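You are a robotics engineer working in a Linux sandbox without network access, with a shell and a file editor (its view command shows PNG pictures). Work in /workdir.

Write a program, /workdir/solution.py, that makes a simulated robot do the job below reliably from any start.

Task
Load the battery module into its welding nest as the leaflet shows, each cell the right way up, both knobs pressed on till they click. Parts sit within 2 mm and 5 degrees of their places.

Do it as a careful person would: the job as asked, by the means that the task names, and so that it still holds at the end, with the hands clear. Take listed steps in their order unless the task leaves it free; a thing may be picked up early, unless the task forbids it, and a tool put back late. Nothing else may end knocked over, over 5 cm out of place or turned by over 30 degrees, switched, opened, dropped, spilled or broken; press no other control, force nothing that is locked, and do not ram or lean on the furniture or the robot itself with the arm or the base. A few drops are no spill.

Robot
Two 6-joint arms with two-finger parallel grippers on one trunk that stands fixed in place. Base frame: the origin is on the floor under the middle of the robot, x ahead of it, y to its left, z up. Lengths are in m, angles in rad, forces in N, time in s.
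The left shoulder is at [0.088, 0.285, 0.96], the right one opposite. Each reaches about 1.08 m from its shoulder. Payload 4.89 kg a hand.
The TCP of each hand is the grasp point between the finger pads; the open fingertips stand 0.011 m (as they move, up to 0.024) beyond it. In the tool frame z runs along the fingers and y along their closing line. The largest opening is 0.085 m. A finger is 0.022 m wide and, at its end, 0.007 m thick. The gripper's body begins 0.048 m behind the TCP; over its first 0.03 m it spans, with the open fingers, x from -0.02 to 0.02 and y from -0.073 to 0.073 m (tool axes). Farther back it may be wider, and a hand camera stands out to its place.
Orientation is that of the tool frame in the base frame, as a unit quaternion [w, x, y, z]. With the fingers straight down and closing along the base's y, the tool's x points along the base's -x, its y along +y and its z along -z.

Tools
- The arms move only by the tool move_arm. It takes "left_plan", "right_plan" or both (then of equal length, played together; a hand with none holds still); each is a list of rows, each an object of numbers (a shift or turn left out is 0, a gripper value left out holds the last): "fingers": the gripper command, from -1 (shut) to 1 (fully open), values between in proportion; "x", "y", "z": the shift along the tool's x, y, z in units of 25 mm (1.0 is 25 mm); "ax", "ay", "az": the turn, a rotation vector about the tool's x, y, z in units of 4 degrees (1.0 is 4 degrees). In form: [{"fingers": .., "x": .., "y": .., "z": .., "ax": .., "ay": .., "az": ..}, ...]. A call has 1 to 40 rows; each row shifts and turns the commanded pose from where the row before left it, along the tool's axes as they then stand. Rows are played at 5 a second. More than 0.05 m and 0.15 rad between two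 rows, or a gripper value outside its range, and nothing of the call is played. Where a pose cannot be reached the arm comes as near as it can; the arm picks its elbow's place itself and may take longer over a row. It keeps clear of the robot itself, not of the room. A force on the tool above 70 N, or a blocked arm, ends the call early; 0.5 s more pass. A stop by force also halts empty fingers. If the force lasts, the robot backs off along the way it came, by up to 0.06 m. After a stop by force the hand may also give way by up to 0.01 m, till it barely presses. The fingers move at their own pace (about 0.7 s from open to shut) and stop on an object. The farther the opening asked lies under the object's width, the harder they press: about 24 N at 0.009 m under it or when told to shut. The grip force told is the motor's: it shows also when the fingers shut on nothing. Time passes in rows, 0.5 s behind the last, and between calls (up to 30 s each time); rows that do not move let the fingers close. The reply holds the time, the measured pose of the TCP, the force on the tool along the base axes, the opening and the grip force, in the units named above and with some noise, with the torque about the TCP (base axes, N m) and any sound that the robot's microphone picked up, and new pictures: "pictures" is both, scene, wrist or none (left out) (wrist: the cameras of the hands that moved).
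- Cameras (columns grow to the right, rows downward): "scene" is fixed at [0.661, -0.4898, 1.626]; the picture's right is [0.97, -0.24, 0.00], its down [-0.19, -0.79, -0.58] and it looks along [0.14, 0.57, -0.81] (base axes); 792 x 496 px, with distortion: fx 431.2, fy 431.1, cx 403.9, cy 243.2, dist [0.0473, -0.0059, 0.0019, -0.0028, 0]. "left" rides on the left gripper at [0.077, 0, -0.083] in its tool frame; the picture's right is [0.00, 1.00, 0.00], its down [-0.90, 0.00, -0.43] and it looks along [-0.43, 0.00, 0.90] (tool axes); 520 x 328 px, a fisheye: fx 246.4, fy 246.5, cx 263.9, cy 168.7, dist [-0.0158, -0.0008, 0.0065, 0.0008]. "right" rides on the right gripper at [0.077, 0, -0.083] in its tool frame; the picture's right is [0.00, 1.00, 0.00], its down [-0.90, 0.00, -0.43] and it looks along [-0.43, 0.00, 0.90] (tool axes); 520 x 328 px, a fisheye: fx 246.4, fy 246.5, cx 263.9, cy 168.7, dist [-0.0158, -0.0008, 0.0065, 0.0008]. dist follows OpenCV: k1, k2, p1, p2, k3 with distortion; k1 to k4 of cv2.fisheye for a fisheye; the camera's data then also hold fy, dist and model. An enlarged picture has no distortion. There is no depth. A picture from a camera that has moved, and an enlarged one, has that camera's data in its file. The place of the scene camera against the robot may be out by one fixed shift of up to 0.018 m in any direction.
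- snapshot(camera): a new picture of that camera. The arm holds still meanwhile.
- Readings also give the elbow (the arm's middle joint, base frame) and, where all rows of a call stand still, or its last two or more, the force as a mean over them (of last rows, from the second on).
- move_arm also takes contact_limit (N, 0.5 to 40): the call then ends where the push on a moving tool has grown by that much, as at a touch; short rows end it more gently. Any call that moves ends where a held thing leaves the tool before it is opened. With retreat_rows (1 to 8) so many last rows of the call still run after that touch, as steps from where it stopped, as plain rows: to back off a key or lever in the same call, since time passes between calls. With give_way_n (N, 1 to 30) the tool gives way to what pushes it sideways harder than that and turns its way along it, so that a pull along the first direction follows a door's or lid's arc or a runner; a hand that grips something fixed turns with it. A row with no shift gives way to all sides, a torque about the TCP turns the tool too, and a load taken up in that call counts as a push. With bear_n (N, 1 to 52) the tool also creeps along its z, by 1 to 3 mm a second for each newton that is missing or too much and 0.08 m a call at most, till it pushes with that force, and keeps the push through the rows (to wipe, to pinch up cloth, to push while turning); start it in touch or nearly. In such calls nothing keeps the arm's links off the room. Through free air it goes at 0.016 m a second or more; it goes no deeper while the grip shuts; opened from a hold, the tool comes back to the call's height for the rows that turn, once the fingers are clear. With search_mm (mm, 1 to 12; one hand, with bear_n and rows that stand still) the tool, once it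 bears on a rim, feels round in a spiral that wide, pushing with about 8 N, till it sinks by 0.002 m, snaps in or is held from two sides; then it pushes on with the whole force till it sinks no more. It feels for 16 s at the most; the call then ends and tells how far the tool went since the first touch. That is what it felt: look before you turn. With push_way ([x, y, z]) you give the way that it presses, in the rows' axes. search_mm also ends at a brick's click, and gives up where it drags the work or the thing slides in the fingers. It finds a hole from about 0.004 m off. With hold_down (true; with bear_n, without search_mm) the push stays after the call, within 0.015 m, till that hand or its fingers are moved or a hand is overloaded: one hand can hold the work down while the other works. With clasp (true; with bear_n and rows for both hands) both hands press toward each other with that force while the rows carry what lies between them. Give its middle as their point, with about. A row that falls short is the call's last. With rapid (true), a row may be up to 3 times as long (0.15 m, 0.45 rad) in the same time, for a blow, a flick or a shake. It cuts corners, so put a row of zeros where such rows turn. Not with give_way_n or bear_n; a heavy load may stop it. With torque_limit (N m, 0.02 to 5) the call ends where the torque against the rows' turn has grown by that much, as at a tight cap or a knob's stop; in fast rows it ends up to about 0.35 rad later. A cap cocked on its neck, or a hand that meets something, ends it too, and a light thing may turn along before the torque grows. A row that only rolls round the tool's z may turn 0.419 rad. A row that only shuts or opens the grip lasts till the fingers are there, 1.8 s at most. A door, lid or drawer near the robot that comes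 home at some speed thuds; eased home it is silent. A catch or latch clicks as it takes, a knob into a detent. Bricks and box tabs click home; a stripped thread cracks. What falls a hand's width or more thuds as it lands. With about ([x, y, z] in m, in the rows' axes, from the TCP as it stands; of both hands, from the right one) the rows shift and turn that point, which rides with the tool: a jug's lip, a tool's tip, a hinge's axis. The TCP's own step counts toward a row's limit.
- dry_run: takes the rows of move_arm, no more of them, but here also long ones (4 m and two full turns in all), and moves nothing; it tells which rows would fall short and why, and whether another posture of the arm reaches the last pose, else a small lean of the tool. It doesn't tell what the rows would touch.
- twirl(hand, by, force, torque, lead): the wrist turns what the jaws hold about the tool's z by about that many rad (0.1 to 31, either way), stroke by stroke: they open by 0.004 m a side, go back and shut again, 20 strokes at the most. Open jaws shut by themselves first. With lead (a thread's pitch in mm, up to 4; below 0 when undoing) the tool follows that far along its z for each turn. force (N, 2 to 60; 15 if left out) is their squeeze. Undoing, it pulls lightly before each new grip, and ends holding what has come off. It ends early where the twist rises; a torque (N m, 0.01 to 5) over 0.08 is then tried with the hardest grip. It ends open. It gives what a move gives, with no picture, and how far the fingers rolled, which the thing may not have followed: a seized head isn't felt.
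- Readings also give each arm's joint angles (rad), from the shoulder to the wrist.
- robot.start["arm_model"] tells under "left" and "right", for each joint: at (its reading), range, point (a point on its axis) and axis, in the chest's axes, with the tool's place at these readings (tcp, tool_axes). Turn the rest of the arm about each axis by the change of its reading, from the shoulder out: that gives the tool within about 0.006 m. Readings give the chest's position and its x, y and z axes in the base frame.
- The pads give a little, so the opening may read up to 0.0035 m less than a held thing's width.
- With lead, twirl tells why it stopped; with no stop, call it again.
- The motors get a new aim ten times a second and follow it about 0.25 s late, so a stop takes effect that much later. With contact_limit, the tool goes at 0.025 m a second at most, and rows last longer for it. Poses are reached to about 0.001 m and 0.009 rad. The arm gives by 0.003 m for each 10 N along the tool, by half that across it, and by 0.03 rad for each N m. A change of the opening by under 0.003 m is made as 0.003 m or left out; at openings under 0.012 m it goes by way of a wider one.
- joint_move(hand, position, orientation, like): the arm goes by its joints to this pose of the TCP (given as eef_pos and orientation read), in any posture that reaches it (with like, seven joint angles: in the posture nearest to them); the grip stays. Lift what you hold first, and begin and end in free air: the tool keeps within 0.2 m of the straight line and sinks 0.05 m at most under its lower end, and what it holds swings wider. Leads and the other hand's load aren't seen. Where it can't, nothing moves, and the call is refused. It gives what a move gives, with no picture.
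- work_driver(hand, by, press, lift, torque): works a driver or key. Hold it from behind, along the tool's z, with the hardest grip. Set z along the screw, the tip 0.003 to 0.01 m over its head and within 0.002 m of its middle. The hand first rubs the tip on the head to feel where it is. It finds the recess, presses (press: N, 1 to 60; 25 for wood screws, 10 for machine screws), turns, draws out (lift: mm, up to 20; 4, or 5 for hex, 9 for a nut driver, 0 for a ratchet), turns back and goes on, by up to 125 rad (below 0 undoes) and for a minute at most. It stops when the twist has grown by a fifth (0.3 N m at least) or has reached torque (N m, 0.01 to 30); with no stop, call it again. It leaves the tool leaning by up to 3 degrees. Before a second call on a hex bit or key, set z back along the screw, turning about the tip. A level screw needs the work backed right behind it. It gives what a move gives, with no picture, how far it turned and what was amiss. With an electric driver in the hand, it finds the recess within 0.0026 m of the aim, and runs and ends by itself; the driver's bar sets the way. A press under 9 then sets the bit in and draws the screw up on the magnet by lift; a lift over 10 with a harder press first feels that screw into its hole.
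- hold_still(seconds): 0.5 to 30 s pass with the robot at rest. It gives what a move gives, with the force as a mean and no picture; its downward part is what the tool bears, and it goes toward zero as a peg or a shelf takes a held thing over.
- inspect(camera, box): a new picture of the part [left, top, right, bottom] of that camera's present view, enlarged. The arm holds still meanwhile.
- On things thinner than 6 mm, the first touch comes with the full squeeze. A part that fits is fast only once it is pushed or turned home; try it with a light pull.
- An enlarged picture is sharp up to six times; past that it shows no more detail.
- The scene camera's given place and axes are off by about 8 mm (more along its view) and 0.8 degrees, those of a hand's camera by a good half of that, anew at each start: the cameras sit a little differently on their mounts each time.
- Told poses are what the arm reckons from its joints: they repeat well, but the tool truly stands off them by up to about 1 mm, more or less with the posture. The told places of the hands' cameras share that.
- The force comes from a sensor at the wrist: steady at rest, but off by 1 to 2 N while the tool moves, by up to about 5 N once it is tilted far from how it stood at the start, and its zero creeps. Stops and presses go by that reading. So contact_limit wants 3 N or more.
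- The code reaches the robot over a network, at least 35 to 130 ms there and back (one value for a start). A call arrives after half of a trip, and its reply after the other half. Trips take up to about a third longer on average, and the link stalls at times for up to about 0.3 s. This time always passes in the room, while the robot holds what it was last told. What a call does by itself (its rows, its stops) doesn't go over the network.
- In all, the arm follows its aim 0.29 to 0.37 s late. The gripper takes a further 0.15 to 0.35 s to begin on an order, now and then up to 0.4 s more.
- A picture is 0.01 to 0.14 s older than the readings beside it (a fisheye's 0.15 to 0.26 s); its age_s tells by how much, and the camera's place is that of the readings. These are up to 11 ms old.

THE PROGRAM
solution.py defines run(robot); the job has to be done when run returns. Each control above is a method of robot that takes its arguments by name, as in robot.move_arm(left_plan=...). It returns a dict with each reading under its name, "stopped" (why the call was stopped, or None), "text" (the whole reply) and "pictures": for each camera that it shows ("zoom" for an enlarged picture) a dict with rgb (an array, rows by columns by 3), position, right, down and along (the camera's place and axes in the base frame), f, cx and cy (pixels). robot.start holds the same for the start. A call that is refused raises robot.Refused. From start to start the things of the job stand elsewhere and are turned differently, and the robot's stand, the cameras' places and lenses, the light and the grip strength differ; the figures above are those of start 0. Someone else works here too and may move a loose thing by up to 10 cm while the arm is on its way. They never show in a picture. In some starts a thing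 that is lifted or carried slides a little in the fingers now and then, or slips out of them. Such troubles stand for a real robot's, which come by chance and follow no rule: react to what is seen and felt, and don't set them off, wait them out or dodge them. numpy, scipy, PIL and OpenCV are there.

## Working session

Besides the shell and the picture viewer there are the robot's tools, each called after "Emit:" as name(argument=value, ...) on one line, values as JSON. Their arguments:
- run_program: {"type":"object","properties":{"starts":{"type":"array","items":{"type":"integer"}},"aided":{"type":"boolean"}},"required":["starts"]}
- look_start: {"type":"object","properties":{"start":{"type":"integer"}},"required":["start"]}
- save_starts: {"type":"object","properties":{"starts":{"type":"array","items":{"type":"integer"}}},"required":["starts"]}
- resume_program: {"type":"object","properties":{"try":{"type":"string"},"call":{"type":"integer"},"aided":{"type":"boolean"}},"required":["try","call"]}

Start 0 reads:
t: 0.0
left_eef_pos: [0.4795, 0.3706, 1.0957]
left_orientation: [0.0, 0.0, 1.0, 0.0]
left_contact_force: [0.0, 0.0, 0.0]
left_wrist_torque: [0.0, 0.0, 0.0]
left_grip_width: 0.0853
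left_finger_force: 0.0
left_joint angles: [-0.206, -0.213, 0.0, 1.88, 1.667, 1.571, -0.206]
left_elbow: [-0.0259, 0.395, 1.375]
right_eef_pos: [0.5586, -0.0447, 1.0622]
right_orientation: [0.0, 0.0, 1.0, 0.001]
right_contact_force: [0.0, 0.0, 0.0]
right_wrist_torque: [0.0, 0.0, 0.0]
right_grip_width: 0.0853
right_finger_force: 0.1
right_joint angles: [0.428, 0.291, 0.0, 1.44, 1.733, 1.571, 0.429]
right_elbow: [0.168, -0.363, 1.367]
chest position: [-0.0, -0.0, 0.9599]
chest axes: [[1.0, 0.0, 0.0], [0.0, 1.0, 0.0], [0.0, 0.0, 1.0]]
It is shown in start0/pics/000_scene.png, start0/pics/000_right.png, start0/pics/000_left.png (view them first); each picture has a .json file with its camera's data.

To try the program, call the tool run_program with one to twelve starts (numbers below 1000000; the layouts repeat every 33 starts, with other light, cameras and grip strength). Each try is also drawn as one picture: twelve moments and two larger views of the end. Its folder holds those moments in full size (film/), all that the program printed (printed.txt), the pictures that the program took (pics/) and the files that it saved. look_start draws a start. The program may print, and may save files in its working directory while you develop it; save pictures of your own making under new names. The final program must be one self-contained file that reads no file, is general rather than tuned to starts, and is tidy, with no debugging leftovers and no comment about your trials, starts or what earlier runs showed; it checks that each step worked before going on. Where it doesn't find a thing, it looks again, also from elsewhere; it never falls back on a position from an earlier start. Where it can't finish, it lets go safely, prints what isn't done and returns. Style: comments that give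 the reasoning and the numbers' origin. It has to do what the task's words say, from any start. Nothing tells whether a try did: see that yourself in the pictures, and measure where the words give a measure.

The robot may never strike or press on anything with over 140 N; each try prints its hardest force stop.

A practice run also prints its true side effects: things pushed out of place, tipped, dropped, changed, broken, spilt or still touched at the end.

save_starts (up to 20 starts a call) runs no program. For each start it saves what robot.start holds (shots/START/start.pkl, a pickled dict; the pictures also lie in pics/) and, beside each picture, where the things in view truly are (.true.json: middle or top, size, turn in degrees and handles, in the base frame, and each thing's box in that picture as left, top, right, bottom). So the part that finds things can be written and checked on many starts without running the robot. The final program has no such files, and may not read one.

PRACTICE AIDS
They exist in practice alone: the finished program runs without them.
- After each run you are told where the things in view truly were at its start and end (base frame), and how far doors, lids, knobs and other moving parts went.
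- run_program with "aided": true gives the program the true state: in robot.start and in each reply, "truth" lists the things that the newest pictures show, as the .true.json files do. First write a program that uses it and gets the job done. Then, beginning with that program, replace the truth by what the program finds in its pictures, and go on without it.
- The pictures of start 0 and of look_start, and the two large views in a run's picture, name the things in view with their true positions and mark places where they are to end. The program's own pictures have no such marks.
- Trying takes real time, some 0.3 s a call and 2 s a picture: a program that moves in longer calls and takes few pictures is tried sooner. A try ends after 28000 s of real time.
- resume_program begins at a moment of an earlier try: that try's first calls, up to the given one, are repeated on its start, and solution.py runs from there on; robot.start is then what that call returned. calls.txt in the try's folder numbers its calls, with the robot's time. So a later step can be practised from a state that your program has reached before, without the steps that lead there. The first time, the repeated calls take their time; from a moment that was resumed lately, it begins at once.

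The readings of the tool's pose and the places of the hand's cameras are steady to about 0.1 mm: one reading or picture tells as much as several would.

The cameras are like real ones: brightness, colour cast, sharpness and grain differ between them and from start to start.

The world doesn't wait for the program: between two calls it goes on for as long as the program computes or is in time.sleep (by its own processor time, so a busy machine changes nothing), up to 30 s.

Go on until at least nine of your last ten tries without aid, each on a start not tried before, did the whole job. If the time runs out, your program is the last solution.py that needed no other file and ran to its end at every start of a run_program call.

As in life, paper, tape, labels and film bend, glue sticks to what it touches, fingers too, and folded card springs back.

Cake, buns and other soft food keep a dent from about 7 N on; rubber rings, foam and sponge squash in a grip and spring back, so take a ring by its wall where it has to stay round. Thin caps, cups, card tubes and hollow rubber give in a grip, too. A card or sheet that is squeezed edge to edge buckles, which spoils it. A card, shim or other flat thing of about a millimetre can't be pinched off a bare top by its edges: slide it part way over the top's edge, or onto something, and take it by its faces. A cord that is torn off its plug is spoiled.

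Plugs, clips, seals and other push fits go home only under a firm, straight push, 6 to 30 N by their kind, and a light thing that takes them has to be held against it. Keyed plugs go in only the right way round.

```bash
cd /workdir && ls -laR . | head -50 && cat start0/pics/*.json && nproc && free -g && python3 -V
```

```text
.:
total 16
drwxr-xr-x  4 agent agent 4096 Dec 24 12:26 .
drwxr-xr-x 22 root  root  4096 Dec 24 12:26 ..
drwxr-xr-x  2 agent agent 4096 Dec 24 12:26 pics
drwxr-xr-x  3 agent agent 4096 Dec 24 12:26 start0

./pics:
total 8
drwxr-xr-x 2 agent agent 4096 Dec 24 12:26 .
drwxr-xr-x 4 agent agent 4096 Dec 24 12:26 ..

./start0:
total 12
drwxr-xr-x 3 agent agent 4096 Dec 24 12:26 .
drwxr-xr-x 4 agent agent 4096 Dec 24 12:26 ..
drwxr-xr-x 2 agent agent 4096 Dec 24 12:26 pics

./start0/pics:
total 1044
drwxr-xr-x 2 agent agent   4096 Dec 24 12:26 .
drwxr-xr-x 3 agent agent   4096 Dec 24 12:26 ..
-rw-r--r-- 1 agent agent    273 Jan  1  1970 000_left.json
-rw-r--r-- 1 agent agent 270189 Jan  1  1970 000_left.png
-rw-r--r-- 1 agent agent    272 Jan  1  1970 000_right.json
-rw-r--r-- 1 agent agent 276598 Jan  1  1970 000_right.png
-rw-r--r-- 1 agent agent    275 Jan  1  1970 000_scene.json
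-rw-r--r-- 1 agent agent 498225 Jan  1  1970 000_scene.png
{"position": [0.4025, 0.3696, 1.1789], "right": [0.0012, 1.0, -0.0012], "down": [0.9031, -0.0005, 0.4294], "along": [0.4294, -0.0016, -0.9031], "f": 246.4, "cx": 263.9, "cy": 168.7, "fy": 246.5, "dist": [-0.0158, -0.0008, 0.0065, 0.0008], "model": "fisheye", "age_s": 0.21}{"position": [0.4807, -0.0446, 1.146], "right": [0.0009, 1.0, 0.0005], "down": [0.9027, -0.0011, 0.4302], "along": [0.4302, 0.0001, -0.9027], "f": 246.4, "cx": 263.9, "cy": 168.7, "fy": 246.5, "dist": [-0.0158, -0.0008, 0.0065, 0.0008], "model": "fisheye", "age_s": 0.195}{"position": [0.661, -0.4898, 1.626], "right": [0.9711, -0.2386, 0.0], "down": [-0.1939, -0.7892, -0.5827], "along": [0.139, 0.5659, -0.8127], "f": 431.2, "cx": 403.9, "cy": 243.2, "fy": 431.1, "dist": [0.0473, -0.0059, 0.0019, -0.0028, 0], "model": "radial", "age_s": 0.094}2
               total        used        free      shared  buff/cache   available
Mem:               3           0           3           0           0           3
Swap:              0           0           0
Python 3.13.15
```

View /workdir/start0/pics/000_scene.png

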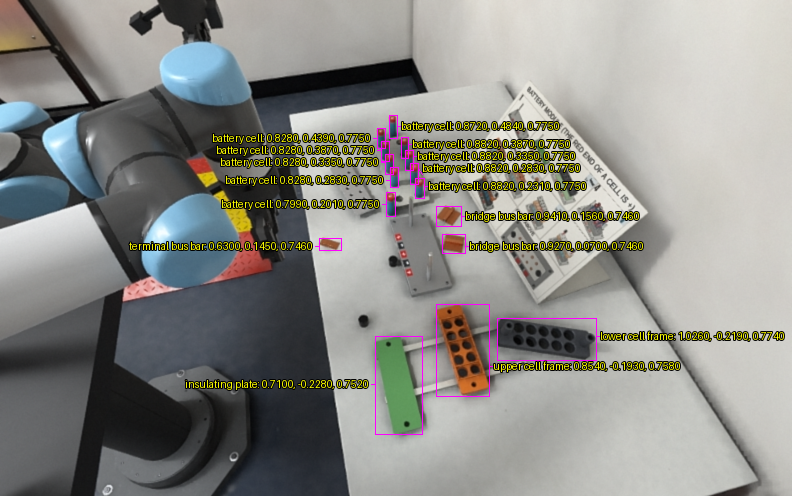

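View /workdir/start0/pics/000_right.png

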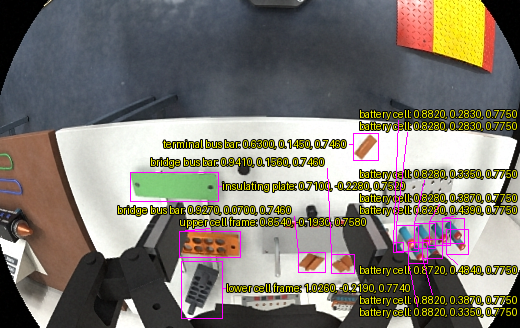

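View /workdir/start0/pics/000_left.png

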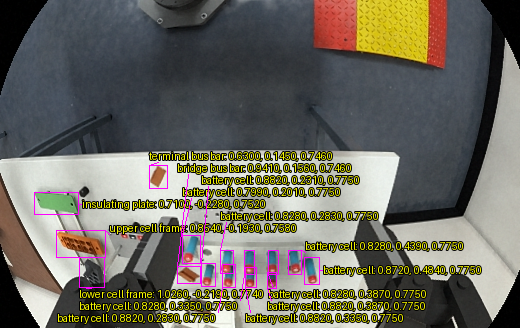

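Emit:
save_starts(starts=[0,1,2,3,4,5,6,7,8,9,10,11,12,13,14,15,16,17,18,19])

```text
shots/0: start.pkl, pics/000_scene.true.json, pics/000_right.true.json, pics/000_left.true.json
shots/1: start.pkl, pics/000_scene.true.json, pics/000_right.true.json, pics/000_left.true.json
shots/2: start.pkl, pics/000_scene.true.json, pics/000_right.true.json, pics/000_left.true.json
shots/3: start.pkl, pics/000_scene.true.json, pics/000_right.true.json, pics/000_left.true.json
shots/4: start.pkl, pics/000_scene.true.json, pics/000_right.true.json, pics/000_left.true.json
shots/5: start.pkl, pics/000_scene.true.json, pics/000_right.true.json, pics/000_left.true.json
shots/6: start.pkl, pics/000_scene.true.json, pics/000_right.true.json, pics/000_left.true.json
shots/7: start.pkl, pics/000_scene.true.json, pics/000_right.true.json, pics/000_left.true.json
shots/8: start.pkl, pics/000_scene.true.json, pics/000_right.true.json, pics/000_left.true.json
shots/9: start.pkl, pics/000_scene.true.json, pics/000_right.true.json, pics/000_left.true.json
shots/10: start.pkl, pics/000_scene.true.json, pics/000_right.true.json, pics/000_left.true.json
shots/11: start.pkl, pics/000_scene.true.json, pics/000_right.true.json, pics/000_left.true.json
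shots/12: start.pkl, pics/000_scene.true.json, pics/000_right.true.json, pics/000_left.true.json
shots/13: start.pkl, pics/000_scene.true.json, pics/000_right.true.json, pics/000_left.true.json
shots/14: start.pkl, pics/000_scene.true.json, pics/000_right.true.json, pics/000_left.true.json
shots/15: start.pkl, pics/000_scene.true.json, pics/000_right.true.json, pics/000_left.true.json
shots/16: start.pkl, pics/000_scene.true.json, pics/000_right.true.json, pics/000_left.true.json
shots/17: start.pkl, pics/000_scene.true.json, pics/000_right.true.json, pics/000_left.true.json
shots/18: start.pkl, pics/000_scene.true.json, pics/000_right.true.json, pics/000_left.true.json
shots/19: start.pkl, pics/000_scene.true.json, pics/000_right.true.json, pics/000_left.true.json
```

Emit:
look_start(start=1)

```text
t: 0.0
left_eef_pos: [0.6728, 0.3426, 1.0331]
left_orientation: [-0.001, 0.0, 1.0, 0.0]
left_contact_force: [0.0, 0.0, 0.0]
left_wrist_torque: [0.0, 0.0, 0.0]
left_grip_width: 0.0851
left_finger_force: 0.0
left_joint angles: [-0.094, 0.291, 0.0, 1.515, 1.805, 1.571, -0.093]
left_elbow: [0.182, 0.4241, 1.3669]
right_eef_pos: [0.5408, -0.1467, 1.0975]
right_orientation: [0.0, 0.0, 1.0, 0.001]
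right_contact_force: [0.0, 0.0, 0.0]
right_wrist_torque: [0.0, 0.0, 0.0]
right_grip_width: 0.0851
right_finger_force: 0.1
right_joint angles: [0.272, 0.11, 0.0, 1.571, 1.682, 1.569, 0.272]
right_elbow: [0.1031, -0.4009, 1.3819]
chest position: [0.0, -0.0001, 0.96]
chest axes: [[1.0, 0.0, 0.0], [0.0, 1.0, 0.0], [0.0, 0.0, 1.0]]
pictures: runs/002_start1/pics/000_scene.png, runs/002_start1/pics/000_right.png, runs/002_start1/pics/000_left.png
```

```bash
cd /workdir && ls shots/0 shots/0/pics && cat shots/0/pics/000_scene.true.json && python3 -c "
import pickle
d=pickle.load(open('shots/0/start.pkl','rb'))
for k,v in d.items():
    if k=='pictures':
        for c,p in v.items(): print(c,{kk:(vv if kk!='rgb' else vv.shape) for kk,vv in p.items()})
    else: print(k,repr(v))
"; pip list 2>/dev/null
```

```text
shots/0:
pics
start.pkl

shots/0/pics:
000_left.json
000_left.png
000_left.true.json
000_right.json
000_right.png
000_right.true.json
000_scene.json
000_scene.png
000_scene.true.json
{"time_s": 0.0, "things": [{"name": "insulating plate", "centre": [0.71, -0.228, 0.752], "size": [0.184, 0.056, 0.004], "yaw": -91.0, "tilt": 0, "foot_top_z": [0.75, 0.754], "box": [375, 336, 422, 434]}, {"name": "lower cell frame", "centre": [1.026, -0.219, 0.774], "size": [0.184, 0.056, 0.058], "yaw": -22.0, "tilt": 5, "foot_top_z": [0.74, 0.809], "box": [497, 318, 596, 360]}, {"name": "upper cell frame", "centre": [0.854, -0.193, 0.758], "size": [0.184, 0.056, 0.016], "yaw": -91.0, "tilt": 0, "foot_top_z": [0.75, 0.766], "box": [436, 304, 489, 396]}, {"name": "battery cell", "centre": [0.828, 0.439, 0.775], "size": [0.021, 0.021, 0.07], "yaw": -90.0, "tilt": 0, "foot_top_z": [0.74, 0.81], "box": [377, 128, 385, 148]}, {"name": "battery cell", "centre": [0.872, 0.484, 0.775], "size": [0.021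, 0.021, 0.07], "yaw": 102.0, "tilt": 0, "foot_top_z": [0.74, 0.81], "box": [389, 115, 397, 138]}, {"name": "battery cell", "centre": [0.828, 0.387, 0.775], "size": [0.021, 0.021, 0.07], "yaw": -90.0, "tilt": 0, "foot_top_z": [0.74, 0.81], "box": [381, 141, 389, 161]}, {"name": "battery cell", "centre": [0.882, 0.387, 0.775], "size": [0.021, 0.021, 0.07], "yaw": -90.0, "tilt": 0, "foot_top_z": [0.74, 0.81], "box": [401, 137, 408, 158]}, {"name": "battery cell", "centre": [0.828, 0.335, 0.775], "size": [0.021, 0.021, 0.07], "yaw": -90.0, "tilt": 0, "foot_top_z": [0.74, 0.81], "box": [385, 154, 393, 174]}, {"name": "battery cell", "centre": [0.882, 0.335, 0.775], "size": [0.021, 0.021, 0.07], "yaw": -90.0, "tilt": 0, "foot_top_z": [0.74, 0.81], "box": [405, 150, 413, 170]}, {"name": "battery cell", "centre": [0.828, 0.283, 0.775], "size": [0.021, 0.021, 0.07], "yaw": -90.0, "tilt": 0, "foot_top_z": [0.74, 0.81], "box": [390, 167, 398, 187]}, {"name": "battery cell", "centre": [0.882, 0.283, 0.775], "size": [0.021, 0.021, 0.07], "yaw": -90.0, "tilt": 0, "foot_top_z": [0.74, 0.81], "box": [410, 163, 418, 184]}, {"name": "battery cell", "centre": [0.799, 0.201, 0.775], "size": [0.021, 0.021, 0.07], "yaw": 89.0, "tilt": 0, "foot_top_z": [0.74, 0.81], "box": [386, 192, 395, 216]}, {"name": "battery cell", "centre": [0.882, 0.231, 0.775], "size": [0.021, 0.021, 0.07], "yaw": -90.0, "tilt": 0, "foot_top_z": [0.74, 0.81], "box": [415, 178, 424, 198]}, {"name": "bridge bus bar", "centre": [0.927, 0.07, 0.746], "size": [0.048, 0.048, 0.012], "yaw": -117.0, "tilt": 0, "foot_top_z": [0.74, 0.752], "box": [442, 234, 465, 253]}, {"name": "bridge bus bar", "centre": [0.941, 0.156, 0.746], "size": [0.048, 0.048, 0.012], "yaw": -48.0, "tilt": 0, "foot_top_z": [0.74, 0.752], "box": [436, 206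, 461, 226]}, {"name": "terminal bus bar", "centre": [0.63, 0.145, 0.746], "size": [0.022, 0.048, 0.013], "yaw": -124.0, "tilt": 0, "foot_top_z": [0.74, 0.753], "box": [319, 238, 341, 250]}]}stopped None
text 't: 0.0\nleft_eef_pos: [0.4795, 0.3706, 1.0957]\nleft_orientation: [0.0, 0.0, 1.0, 0.0]\nleft_contact_force: [0.0, 0.0, 0.0]\nleft_wrist_torque: [0.0, 0.0, 0.0]\nleft_grip_width: 0.0853\nleft_finger_force: 0.0\nleft_joint angles: [-0.206, -0.213, 0.0, 1.88, 1.667, 1.571, -0.206]\nleft_elbow: [-0.0259, 0.395, 1.375]\nright_eef_pos: [0.5586, -0.0447, 1.0622]\nright_orientation: [0.0, 0.0, 1.0, 0.001]\nright_contact_force: [0.0, 0.0, 0.0]\nright_wrist_torque: [0.0, 0.0, 0.0]\nright_grip_width: 0.0853\nright_finger_force: 0.1\nright_joint angles: [0.428, 0.291, 0.0, 1.44, 1.733, 1.571, 0.429]\nright_elbow: [0.168, -0.363, 1.367]\nchest position: [-0.0, -0.0, 0.9599]\nchest axes: [[1.0, 0.0, 0.0], [0.0, 1.0, 0.0], [0.0, 0.0, 1.0]]'
t 0.0
left_eef_pos [0.4795, 0.3706, 1.0957]
left_orientation [0.0, 0.0, 1.0, 0.0]
left_contact_force [0.0, 0.0, 0.0]
left_wrist_torque [0.0, 0.0, 0.0]
left_grip_width 0.0853
left_finger_force 0.0
left_joint angles [-0.206, -0.213, 0.0, 1.88, 1.667, 1.571, -0.206]
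left_elbow [-0.0259, 0.395, 1.375]
right_eef_pos [0.5586, -0.0447, 1.0622]
right_orientation [0.0, 0.0, 1.0, 0.001]
right_contact_force [0.0, 0.0, 0.0]
right_wrist_torque [0.0, 0.0, 0.0]
right_grip_width 0.0853
right_finger_force 0.1
right_joint angles [0.428, 0.291, 0.0, 1.44, 1.733, 1.571, 0.429]
right_elbow [0.168, -0.363, 1.367]
chest position [-0.0, -0.0, 0.9599]
chest axes [[1.0, 0.0, 0.0], [0.0, 1.0, 0.0], [0.0, 0.0, 1.0]]
scene {'position': array([ 0.661 , -0.4898,  1.626 ]), 'right': array([ 0.9711, -0.2386,  0.    ]), 'down': array([-0.1939, -0.7892, -0.5827]), 'along': array([ 0.139 ,  0.5659, -0.8127]), 'f': 431.2, 'cx': 403.9, 'cy': 243.2, 'fy': 431.1, 'dist': array([ 0.0473, -0.0059,  0.0019, -0.0028,  0.    ]), 'model': 'radial', 'age_s': 0.094, 'rgb': (496, 792, 3)}
right {'position': array([ 0.4807, -0.0446,  1.146 ]), 'right': array([9.e-04, 1.e+00, 5.e-04]), 'down': array([ 0.9027, -0.0011,  0.4302]), 'along': array([ 4.302e-01,  1.000e-04, -9.027e-01]), 'f': 246.4, 'cx': 263.9, 'cy': 168.7, 'fy': 246.5, 'dist': array([-0.0158, -0.0008,  0.0065,  0.0008]), 'model': 'fisheye', 'age_s': 0.195, 'rgb': (328, 520, 3)}
left {'position': array([0.4025, 0.3696, 1.1789]), 'right': array([ 0.0012,  1.    , -0.0012]), 'down': array([ 9.031e-01, -5.000e-04,  4.294e-01]), 'along': array([ 0.4294, -0.0016, -0.9031]), 'f': 246.4, 'cx': 263.9, 'cy': 168.7, 'fy': 246.5, 'dist': array([-0.0158, -0.0008,  0.0065,  0.0008]), 'model': 'fisheye', 'age_s': 0.21, 'rgb': (328, 520, 3)}
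arm_model {'left': {'at': [-0.20543, -0.21206, 0.0, 1.87902, 1.66627, 1.57062, -0.2056], 'range': [[-2.96706, 2.96706], [-1.65806, 1.95477], [0.0, 0.0], [0.03491, 2.86234], [-1.15192, 4.76475], [-2.96706, 2.96706], [-3.05433, 3.05433]], 'point': [[0.06, 0.42, 0.0], [0.0881, 0.2849, 0.0], [0.0881, 0.2849, 0.0], [-0.0262, 0.3949, 0.4155], [0.3558, 0.4745, 0.3779], [0.3817, 0.3501, 0.3779], [0.4796, 0.3705, 0.2778]], 'axis': [[0.0, 0.0, -1.0], [-0.204, 0.979, 0.0], [0.0, 0.0, 0.0], [-0.204, 0.979, 0.0], [0.204, -0.979, 0.0], [0.979, 0.204, -0.0006], [0.0005, 0.0004, 1.0]], 'slides': [False, False, False, False, False, False, False], 'tcp': [0.4795, 0.3705, 0.1358], 'tool_axes': [[-1.0, 0.0002, 0.0005], [0.0002, 1.0, -0.0004], [-0.0005, -0.0004, -1.0]]}, 'right': {'at': [0.4283, 0.29164, 0.0, 1.44007, 1.73259, 1.5701, 0.42848], 'range': [[-2.96706, 2.96706], [-1.65806, 1.95477], [0.0, 0.0], [0.03491, 2.86234], [-1.15192, 4.76475], [-2.96706, 2.96706], [-3.05433, 3.05433]], 'point': [[0.06, -0.42, 0.0], [0.0027, -0.2945, 0.0], [0.0027, -0.2945, 0.0], [0.1682, -0.3629, 0.4071], [0.5202, -0.2022, 0.3443], [0.4675, -0.0867, 0.3443], [0.5585, -0.045, 0.2444]], 'axis': [[0.0, 0.0, 1.0], [-0.4153, 0.9097, 0.0], [0.0, 0.0, 0.0], [-0.4153, 0.9097, 0.0], [0.4153, -0.9097, 0.0], [-0.9097, -0.4153, -0.0009], [0.0005, 0.0011, -1.0]], 'slides': [False, False, False, False, False, False, False], 'tcp': [0.5586, -0.0449, 0.1023], 'tool_axes': [[-1.0, 0.0002, -0.0005], [0.0002, 1.0, 0.0011], [0.0005, 0.0011, -1.0]]}}
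```

View /workdir/runs/002_start1/pics/000_scene.png

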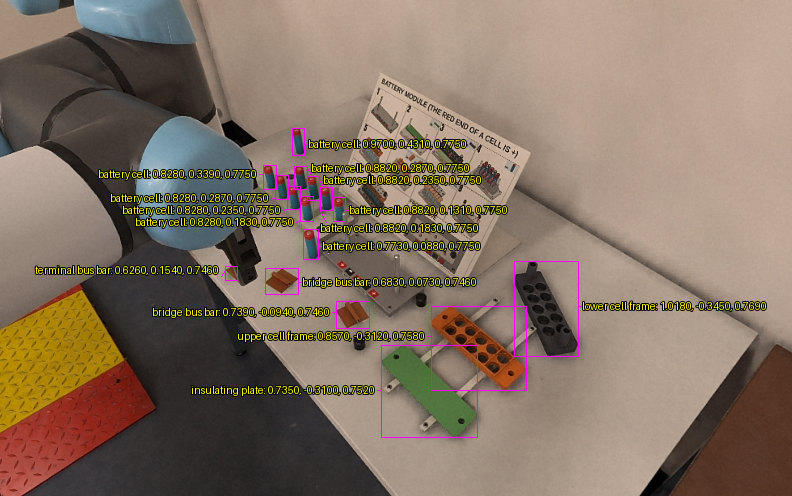

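```bash
cd /workdir && mkdir -p view && python3 -c "
from PIL import Image
for k in range(0,20,6):
    W=Image.new('RGB',(792*2,496*3))
    for i in range(6):
        if k+i<20:
            W.paste(Image.open(f'shots/{k+i}/pics/000_scene.png'),((i%2)*792,(i//2)*496))
    W.save(f'view/scenes{k}.png')
import json
for s in range(20):
    print(s, json.load(open(f'shots/{s}/pics/000_scene.json')))
"
```

```text
0 {'position': [0.661, -0.4898, 1.626], 'right': [0.9711, -0.2386, 0.0], 'down': [-0.1939, -0.7892, -0.5827], 'along': [0.139, 0.5659, -0.8127], 'f': 431.2, 'cx': 403.9, 'cy': 243.2, 'fy': 431.1, 'dist': [0.0473, -0.0059, 0.0019, -0.0028, 0], 'model': 'radial', 'age_s': 0.094}
1 {'position': [0.4221, -0.5976, 1.5465], 'right': [0.7541, -0.6568, 0.0], 'down': [-0.4657, -0.5346, -0.7052], 'along': [0.4632, 0.5318, -0.709], 'f': 497.0, 'cx': 403.9, 'cy': 243.2, 'fy': 497.0, 'dist': [0.0473, -0.0059, 0.0019, -0.0028, 0], 'model': 'radial', 'age_s': 0.098}
2 {'position': [0.3774, 0.6243, 1.9304], 'right': [-0.8595, -0.5111, 0.0], 'down': [-0.4262, 0.7167, -0.552], 'along': [0.2822, -0.4745, -0.8338], 'f': 665.6, 'cx': 403.9, 'cy': 243.2, 'fy': 665.6, 'dist': [0.0473, -0.0059, 0.0019, -0.0028, 0], 'model': 'radial', 'age_s': 0.034}
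3 {'position': [0.6833, 0.5026, 1.6023], 'right': [-0.9464, -0.3229, 0.0], 'down': [-0.267, 0.7824, -0.5626], 'along': [0.1817, -0.5324, -0.8267], 'f': 511.9, 'cx': 403.9, 'cy': 243.2, 'fy': 511.8, 'dist': [0.0473, -0.0059, 0.0019, -0.0028, 0], 'model': 'radial', 'age_s': 0.107}
4 {'position': [0.142, 1.2211, 1.8109], 'right': [-0.9011, -0.4336, 0.0], 'down': [-0.259, 0.5382, -0.802], 'along': [0.3478, -0.7227, -0.5973], 'f': 665.6, 'cx': 403.9, 'cy': 243.2, 'fy': 665.6, 'dist': [0.0473, -0.0059, 0.0019, -0.0028, 0], 'model': 'radial', 'age_s': 0.11}
5 {'position': [0.6044, -0.7324, 1.4772], 'right': [0.9688, -0.2477, 0.0], 'down': [-0.1666, -0.6516, -0.7401], 'along': [0.1833, 0.717, -0.6725], 'f': 504.2, 'cx': 403.9, 'cy': 243.2, 'fy': 504.2, 'dist': [0.0473, -0.0059, 0.0019, -0.0028, 0], 'model': 'radial', 'age_s': 0.062}
6 {'position': [0.548, -0.1197, 1.8458], 'right': [0.034, -0.9994, 0.0], 'down': [-0.9725, -0.0331, -0.2304], 'along': [0.2303, 0.0078, -0.9731], 'f': 600.1, 'cx': 403.9, 'cy': 243.2, 'fy': 600.0, 'dist': [0.0473, -0.0059, 0.0019, -0.0028, 0], 'model': 'radial', 'age_s': 0.093}
7 {'position': [0.5924, -0.6711, 1.5724], 'right': [0.9614, -0.275, 0.0], 'down': [-0.2041, -0.7135, -0.6703], 'along': [0.1843, 0.6445, -0.7421], 'f': 498.9, 'cx': 403.9, 'cy': 243.2, 'fy': 498.8, 'dist': [0.0473, -0.0059, 0.0019, -0.0028, 0], 'model': 'radial', 'age_s': 0.108}
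8 {'position': [0.5668, 0.1562, 1.8721], 'right': [-0.7065, -0.7077, 0.0], 'down': [-0.6879, 0.6867, -0.2352], 'along': [0.1664, -0.1662, -0.972], 'f': 517.4, 'cx': 403.9, 'cy': 243.2, 'fy': 517.3, 'dist': [0.0473, -0.0059, 0.0019, -0.0028, 0], 'model': 'radial', 'age_s': 0.042}
9 {'position': [0.5879, -0.4939, 1.6875], 'right': [0.8709, -0.4915, 0.0], 'down': [-0.4211, -0.7462, -0.5156], 'along': [0.2534, 0.449, -0.8568], 'f': 427.5, 'cx': 403.9, 'cy': 243.2, 'fy': 427.5, 'dist': [0.0473, -0.0059, 0.0019, -0.0028, 0], 'model': 'radial', 'age_s': 0.027}
10 {'position': [0.5518, 0.4804, 1.6384], 'right': [-0.9159, -0.4013, 0.0], 'down': [-0.3284, 0.7494, -0.575], 'along': [0.2308, -0.5267, -0.8182], 'f': 536.6, 'cx': 403.9, 'cy': 243.2, 'fy': 536.6, 'dist': [0.0473, -0.0059, 0.0019, -0.0028, 0], 'model': 'radial', 'age_s': 0.104}
11 {'position': [0.2314, -1.0386, 1.5842], 'right': [0.8233, -0.5676, 0.0], 'down': [-0.3146, -0.4562, -0.8324], 'along': [0.4725, 0.6853, -0.5542], 'f': 665.6, 'cx': 403.9, 'cy': 243.2, 'fy': 665.6, 'dist': [0.0473, -0.0059, 0.0019, -0.0028, 0], 'model': 'radial', 'age_s': 0.128}
12 {'position': [0.7481, 0.7367, 1.5244], 'right': [-0.9922, -0.1246, 0.0], 'down': [-0.0921, 0.7329, -0.6741], 'along': [0.084, -0.6688, -0.7386], 'f': 469.9, 'cx': 403.9, 'cy': 243.2, 'fy': 469.9, 'dist': [0.0473, -0.0059, 0.0019, -0.0028, 0], 'model': 'radial', 'age_s': 0.126}
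13 {'position': [0.5319, -0.5323, 1.6063], 'right': [0.8651, -0.5016, 0.0], 'down': [-0.3985, -0.6873, -0.6073], 'along': [0.3046, 0.5253, -0.7945], 'f': 471.6, 'cx': 403.9, 'cy': 243.2, 'fy': 471.6, 'dist': [0.0473, -0.0059, 0.0019, -0.0028, 0], 'model': 'radial', 'age_s': 0.119}
14 {'position': [0.4982, 0.5405, 1.5165], 'right': [-0.8294, -0.5586, 0.0], 'down': [-0.4001, 0.5941, -0.6978], 'along': [0.3898, -0.5788, -0.7163], 'f': 599.6, 'cx': 403.9, 'cy': 243.2, 'fy': 599.5, 'dist': [0.0473, -0.0059, 0.0019, -0.0028, 0], 'model': 'radial', 'age_s': 0.049}
15 {'position': [0.4539, 0.5515, 1.6626], 'right': [-0.8065, -0.5912, 0.0], 'down': [-0.4916, 0.6706, -0.5555], 'along': [0.3285, -0.4481, -0.8315], 'f': 665.6, 'cx': 403.9, 'cy': 243.2, 'fy': 665.6, 'dist': [0.0473, -0.0059, 0.0019, -0.0028, 0], 'model': 'radial', 'age_s': 0.081}
16 {'position': [0.6618, 0.616, 1.5236], 'right': [-0.9804, -0.1973, 0.0], 'down': [-0.1453, 0.7221, -0.6763], 'along': [0.1334, -0.6631, -0.7366], 'f': 528.2, 'cx': 403.9, 'cy': 243.2, 'fy': 528.2, 'dist': [0.0473, -0.0059, 0.0019, -0.0028, 0], 'model': 'radial', 'age_s': 0.067}
17 {'position': [0.1312, -1.3093, 1.7552], 'right': [0.879, -0.4769, 0.0], 'down': [-0.2519, -0.4644, -0.8491], 'along': [0.4049, 0.7463, -0.5283], 'f': 665.6, 'cx': 403.9, 'cy': 243.2, 'fy': 665.6, 'dist': [0.0473, -0.0059, 0.0019, -0.0028, 0], 'model': 'radial', 'age_s': 0.017}
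18 {'position': [0.6383, 0.6774, 1.5496], 'right': [-0.9411, -0.3382, 0.0], 'down': [-0.2607, 0.7255, -0.6369], 'along': [0.2154, -0.5994, -0.7709], 'f': 487.5, 'cx': 403.9, 'cy': 243.2, 'fy': 487.5, 'dist': [0.0473, -0.0059, 0.0019, -0.0028, 0], 'model': 'radial', 'age_s': 0.086}
19 {'position': [0.4681, -0.6154, 1.5669], 'right': [0.887, -0.4617, 0.0], 'down': [-0.3456, -0.6639, -0.6632], 'along': [0.3062, 0.5883, -0.7485], 'f': 473.9, 'cx': 403.9, 'cy': 243.2, 'fy': 473.8, 'dist': [0.0473, -0.0059, 0.0019, -0.0028, 0], 'model': 'radial', 'age_s': 0.056}
```

View /workdir/view/scenes0.png

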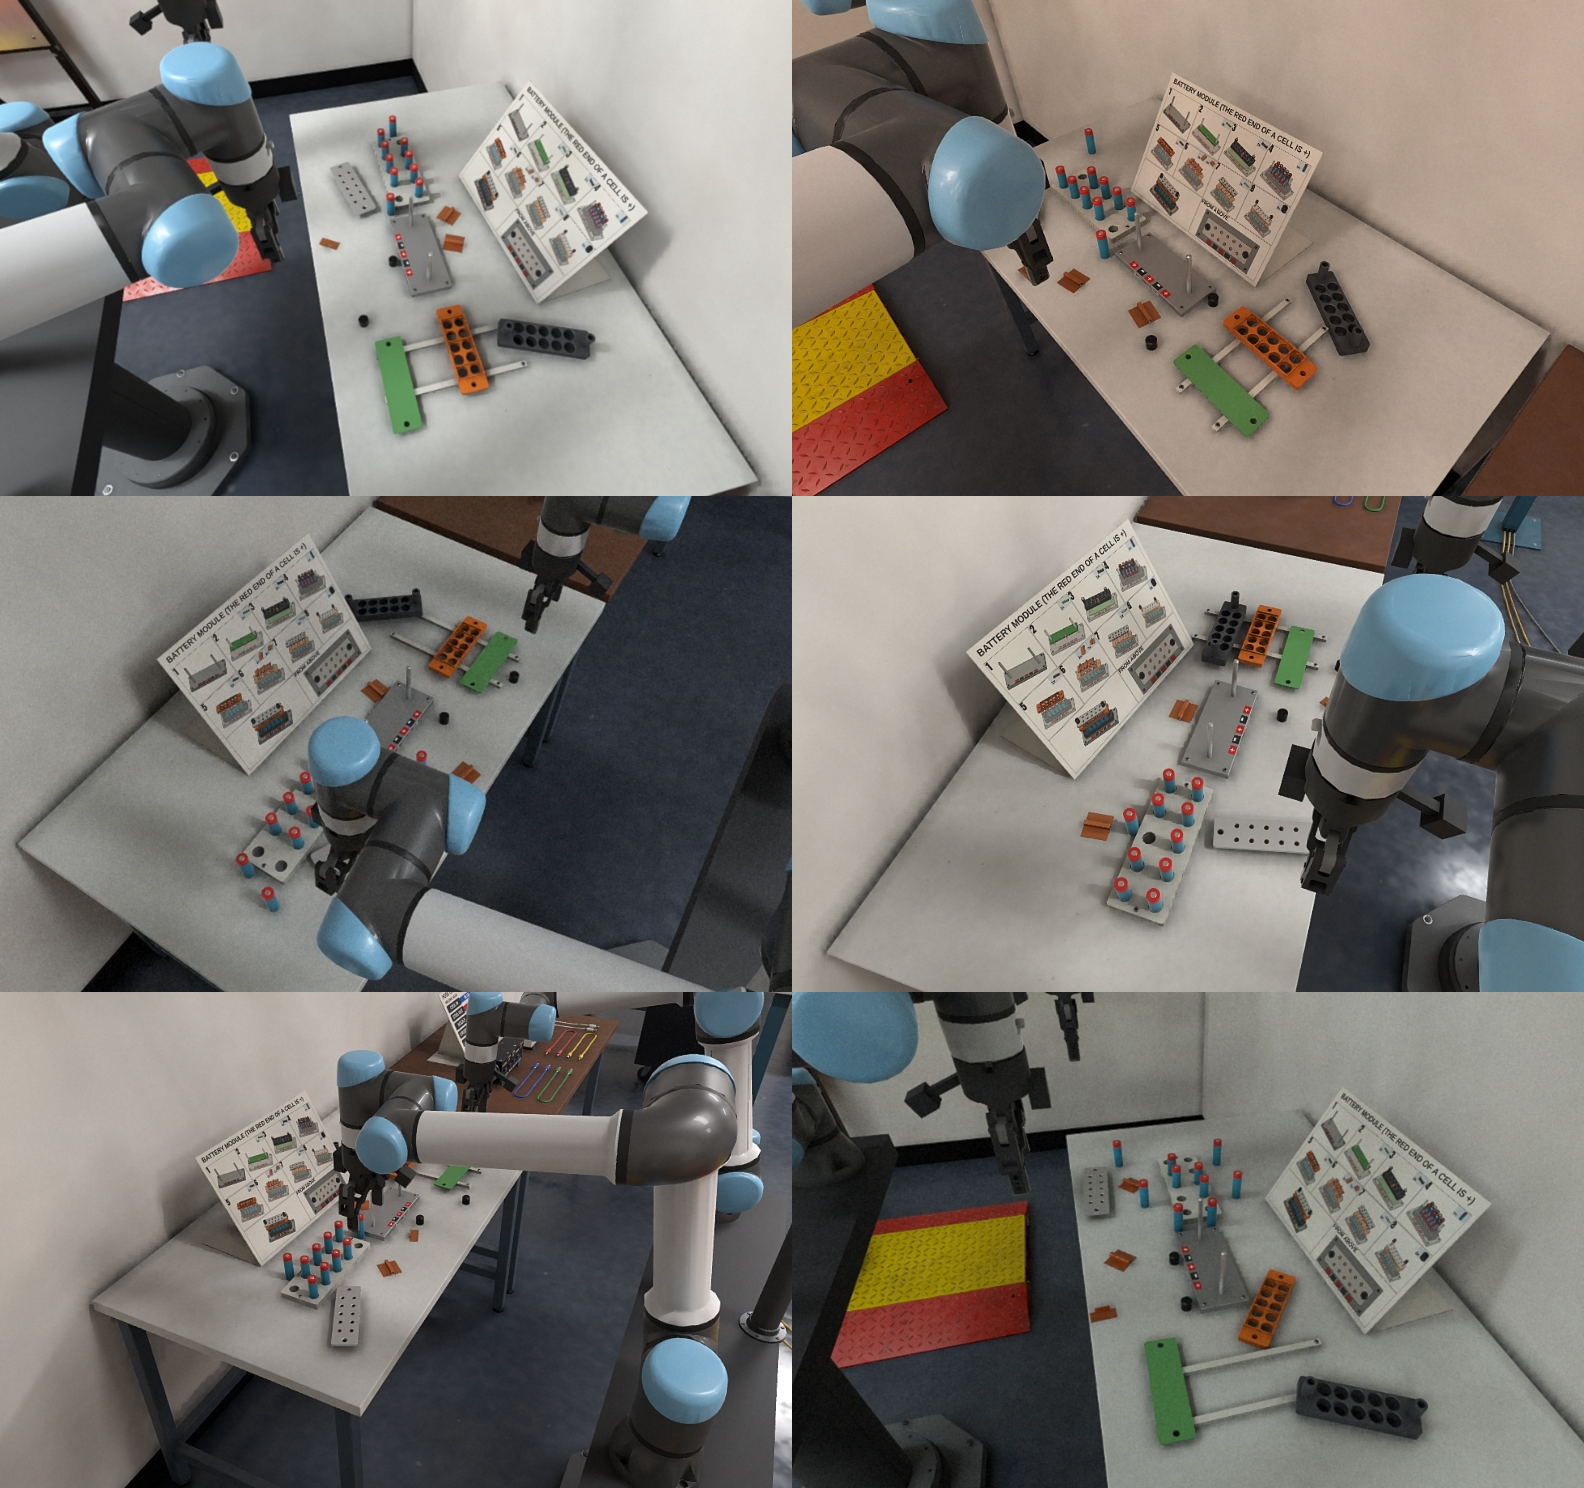

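Emit:
save_starts(starts=[20,21,22,23,24,25,26,27,28,29,30,31,32])

```text
shots/20: start.pkl, pics/000_scene.true.json, pics/000_right.true.json, pics/000_left.true.json
shots/21: start.pkl, pics/000_scene.true.json, pics/000_right.true.json, pics/000_left.true.json
shots/22: start.pkl, pics/000_scene.true.json, pics/000_right.true.json, pics/000_left.true.json
shots/23: start.pkl, pics/000_scene.true.json, pics/000_right.true.json, pics/000_left.true.json
shots/24: start.pkl, pics/000_scene.true.json, pics/000_right.true.json, pics/000_left.true.json
shots/25: start.pkl, pics/000_scene.true.json, pics/000_right.true.json, pics/000_left.true.json
shots/26: start.pkl, pics/000_scene.true.json, pics/000_right.true.json, pics/000_left.true.json
shots/27: start.pkl, pics/000_scene.true.json, pics/000_right.true.json, pics/000_left.true.json
shots/28: start.pkl, pics/000_scene.true.json, pics/000_right.true.json, pics/000_left.true.json
shots/29: start.pkl, pics/000_scene.true.json, pics/000_right.true.json, pics/000_left.true.json
shots/30: start.pkl, pics/000_scene.true.json, pics/000_right.true.json, pics/000_left.true.json
shots/31: start.pkl, pics/000_scene.true.json, pics/000_right.true.json, pics/000_left.true.json
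shots/32: start.pkl, pics/000_scene.true.json, pics/000_right.true.json, pics/000_left.true.json
```

```bash
cd /workdir && cat > solution.py <<'EOF'
import numpy as np
from PIL import Image
def run(robot):
    def z(name, box, cam='scene'):
        r = robot.inspect(camera=cam, box=box)
        p = r['pictures']['zoom']
        print(name, {k:(v if k!='rgb' else v.shape) for k,v in p.items()})
        Image.fromarray(p['rgb']).save(name+'.png')
    z('leaf', [340,60,560,300])
    z('leaf_a', [350,70,460,170])
    z('leaf_b', [430,100,540,210])
    z('leaf_c', [350,130,460,240])
    z('leaf_d', [400,170,510,280])
    z('nest', [300,190,440,330])
    z('frames', [370,250,600,450])
    z('cells', [240,120,380,260])
    z('bus', [250,250,390,360])
EOF
```

```text
(no output)
```

Emit:
run_program(starts=[1])

```text
start 1: the program ran to its end; ended at 2 s after 9 calls; force stops 0; side effects: none; picture: runs/004_start1/film.png
truly, at the start (base frame, m): insulating plate middle [0.735, -0.31, 0.752], turned -90.0 degrees; lower cell frame middle [1.018, -0.345, 0.769], turned 59.0 degrees; upper cell frame middle [0.857, -0.312, 0.758], turned -90.0 degrees; battery cell middle [0.828, 0.339, 0.775], turned -90.0 degrees; battery cell middle [0.97, 0.431, 0.775], turned 9.0 degrees; battery cell middle [0.828, 0.287, 0.775], turned -90.0 degrees; battery cell middle [0.882, 0.287, 0.775], turned -90.0 degrees; battery cell middle [0.828, 0.235, 0.775], turned -90.0 degrees; battery cell middle [0.882, 0.235, 0.775], turned -90.0 degrees; battery cell middle [0.828, 0.183, 0.775], turned -90.0 degrees; battery cell middle [0.882, 0.183, 0.775], turned -90.0 degrees; battery cell middle [0.773, 0.088, 0.775], turned 54.0 degrees; battery cell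 middle [0.882, 0.131, 0.775], turned -90.0 degrees; bridge bus bar middle [0.683, 0.073, 0.746], turned -168.0 degrees; bridge bus bar middle [0.739, -0.094, 0.746], turned -11.0 degrees; terminal bus bar middle [0.626, 0.154, 0.746], turned -176.0 degrees
truly, at the end (base frame, m): insulating plate middle [0.735, -0.31, 0.752], turned -90.0 degrees; lower cell frame middle [1.018, -0.345, 0.769], turned 59.0 degrees; upper cell frame middle [0.857, -0.312, 0.758], turned -90.0 degrees; battery cell middle [0.828, 0.339, 0.775], turned -90.0 degrees; battery cell middle [0.97, 0.431, 0.775], turned 9.0 degrees; battery cell middle [0.828, 0.287, 0.775], turned -90.0 degrees; battery cell middle [0.882, 0.287, 0.775], turned -90.0 degrees; battery cell middle [0.828, 0.235, 0.775], turned -90.0 degrees; battery cell middle [0.882, 0.235, 0.775], turned -90.0 degrees; battery cell middle [0.828, 0.183, 0.775], turned -90.0 degrees; battery cell middle [0.882, 0.183, 0.775], turned -90.0 degrees; battery cell middle [0.773, 0.088, 0.775], turned 54.0 degrees; battery cell middle [0.882, 0.131, 0.775], turned -90.0 degrees; bridge bus bar middle [0.683, 0.073, 0.746], turned -168.0 degrees; bridge bus bar middle [0.739, -0.094, 0.746], turned -11.0 degrees; terminal bus bar middle [0.626, 0.154, 0.746], turned -176.0 degrees
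leaf {'position': array([ 0.4221, -0.5976,  1.5465]), 'right': array([ 0.7541, -0.6568,  0.    ]), 'down': array([-0.4657, -0.5346, -0.7052]), 'along': array([ 0.4632,  0.5318, -0.709 ]), 'f': 1035.4, 'cx': 300.0, 'cy': 380.0, 'age_s': 0.092, 'rgb': (498, 792, 3)}
leaf_a {'position': array([ 0.4221, -0.5976,  1.5465]), 'right': array([ 0.7541, -0.6568,  0.    ]), 'down': array([-0.4657, -0.5346, -0.7052]), 'along': array([ 0.4632,  0.5318, -0.709 ]), 'f': 2488.6, 'cx': 390.1, 'cy': 864.1, 'age_s': 0.105, 'rgb': (498, 792, 3)}
leaf_b {'position': array([ 0.4221, -0.5976,  1.5465]), 'right': array([ 0.7541, -0.6568,  0.    ]), 'down': array([-0.4657, -0.5346, -0.7052]), 'along': array([ 0.4632,  0.5318, -0.709 ]), 'f': 2256.0, 'cx': 28.2, 'cy': 648.7, 'age_s': 0.079, 'rgb': (498, 792, 3)}
leaf_c {'position': array([ 0.4221, -0.5976,  1.5465]), 'right': array([ 0.7541, -0.6568,  0.    ]), 'down': array([-0.4657, -0.5346, -0.7052]), 'along': array([ 0.4632,  0.5318, -0.709 ]), 'f': 2254.3, 'cx': 390.6, 'cy': 512.8, 'age_s': 0.106, 'rgb': (498, 792, 3)}
leaf_d {'position': array([ 0.4221, -0.5976,  1.5465]), 'right': array([ 0.7541, -0.6568,  0.    ]), 'down': array([-0.4657, -0.5346, -0.7052]), 'along': array([ 0.4632,  0.5318, -0.709 ]), 'f': 2252.7, 'cx': 164.4, 'cy': 331.5, 'age_s': 0.079, 'rgb': (498, 792, 3)}
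nest {'position': array([ 0.4221, -0.5976,  1.5465]), 'right': array([ 0.7541, -0.6568,  0.    ]), 'down': array([-0.4657, -0.5346, -0.7052]), 'along': array([ 0.4632,  0.5318, -0.709 ]), 'f': 1771.2, 'cx': 515.9, 'cy': 189.6, 'age_s': 0.093, 'rgb': (498, 792, 3)}
frames {'position': array([ 0.4221, -0.5976,  1.5465]), 'right': array([ 0.7541, -0.6568,  0.    ]), 'down': array([-0.4657, -0.5346, -0.7052]), 'along': array([ 0.4632,  0.5318, -0.709 ]), 'f': 1250.4, 'cx': 192.7, 'cy': -16.8, 'age_s': 0.107, 'rgb': (498, 792, 3)}
cells {'position': array([ 0.4221, -0.5976,  1.5465]), 'right': array([ 0.7541, -0.6568,  0.    ]), 'down': array([-0.4657, -0.5346, -0.7052]), 'along': array([ 0.4632,  0.5318, -0.709 ]), 'f': 1771.2, 'cx': 727.9, 'cy': 438.2, 'age_s': 0.104, 'rgb': (498, 792, 3)}
bus {'position': array([ 0.4221, -0.5976,  1.5465]), 'right': array([ 0.7541, -0.6568,  0.    ]), 'down': array([-0.4657, -0.5346, -0.7052]), 'along': array([ 0.4632,  0.5318, -0.709 ]), 'f': 2259.4, 'cx': 774.6, 'cy': -30.6, 'age_s': 0.084, 'rgb': (498, 792, 3)}
```

```bash
cd /workdir && ls -R runs/004_start1 | head -60; cat runs/004_start1/calls.txt
```

```text
runs/004_start1:
bus.png
calls.txt
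cells.png
film
film.png
frames.png
leaf.png
leaf_a.png
leaf_b.png
leaf_c.png
leaf_d.png
nest.png
pics
printed.txt
solution.py

runs/004_start1/film:
00_0s.png
01_0s.png
02_0s.png
03_0s.png
04_0s.png
05_0s.png
06_2s.png
07_2s.png
08_2s.png
09_2s.png
10_2s.png
11_2s.png

runs/004_start1/pics:
000_left.json
000_left.png
000_right.json
000_right.png
000_scene.json
000_scene.png
001_zoom.json
001_zoom.png
002_zoom.json
002_zoom.png
003_zoom.json
003_zoom.png
004_zoom.json
004_zoom.png
005_zoom.json
005_zoom.png
006_zoom.json
006_zoom.png
007_zoom.json
007_zoom.png
008_zoom.json
008_zoom.png
009_zoom.json
009_zoom.png
1 0.1 s inspect
2 0.3 s inspect
3 0.8 s inspect
4 1.0 s inspect
5 1.3 s inspect
6 1.6 s inspect
7 1.8 s inspect
8 2.2 s inspect
9 2.5 s inspect
```

View /workdir/runs/004_start1/leaf.png

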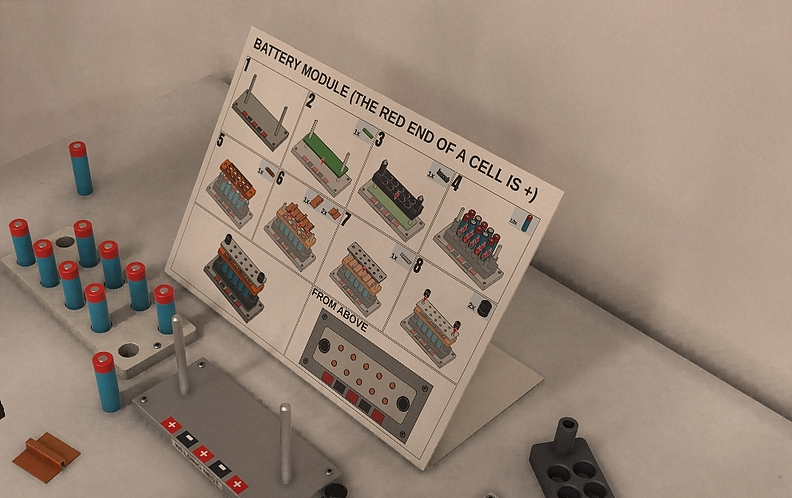

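```bash
cd /workdir && python3 -c "
from PIL import Image
W=Image.new('RGB',(792*2,498*2))
for i,n in enumerate(['leaf_a','leaf_b','leaf_c','leaf_d']): W.paste(Image.open(f'runs/004_start1/{n}.png'),((i%2)*792,(i//2)*498))
W.save('view/a.png')
for i,n in enumerate(['nest','frames','cells','bus']): W.paste(Image.open(f'runs/004_start1/{n}.png'),((i%2)*792,(i//2)*498))
W.save('view/b.png')
"
```

```text
(no output)
```

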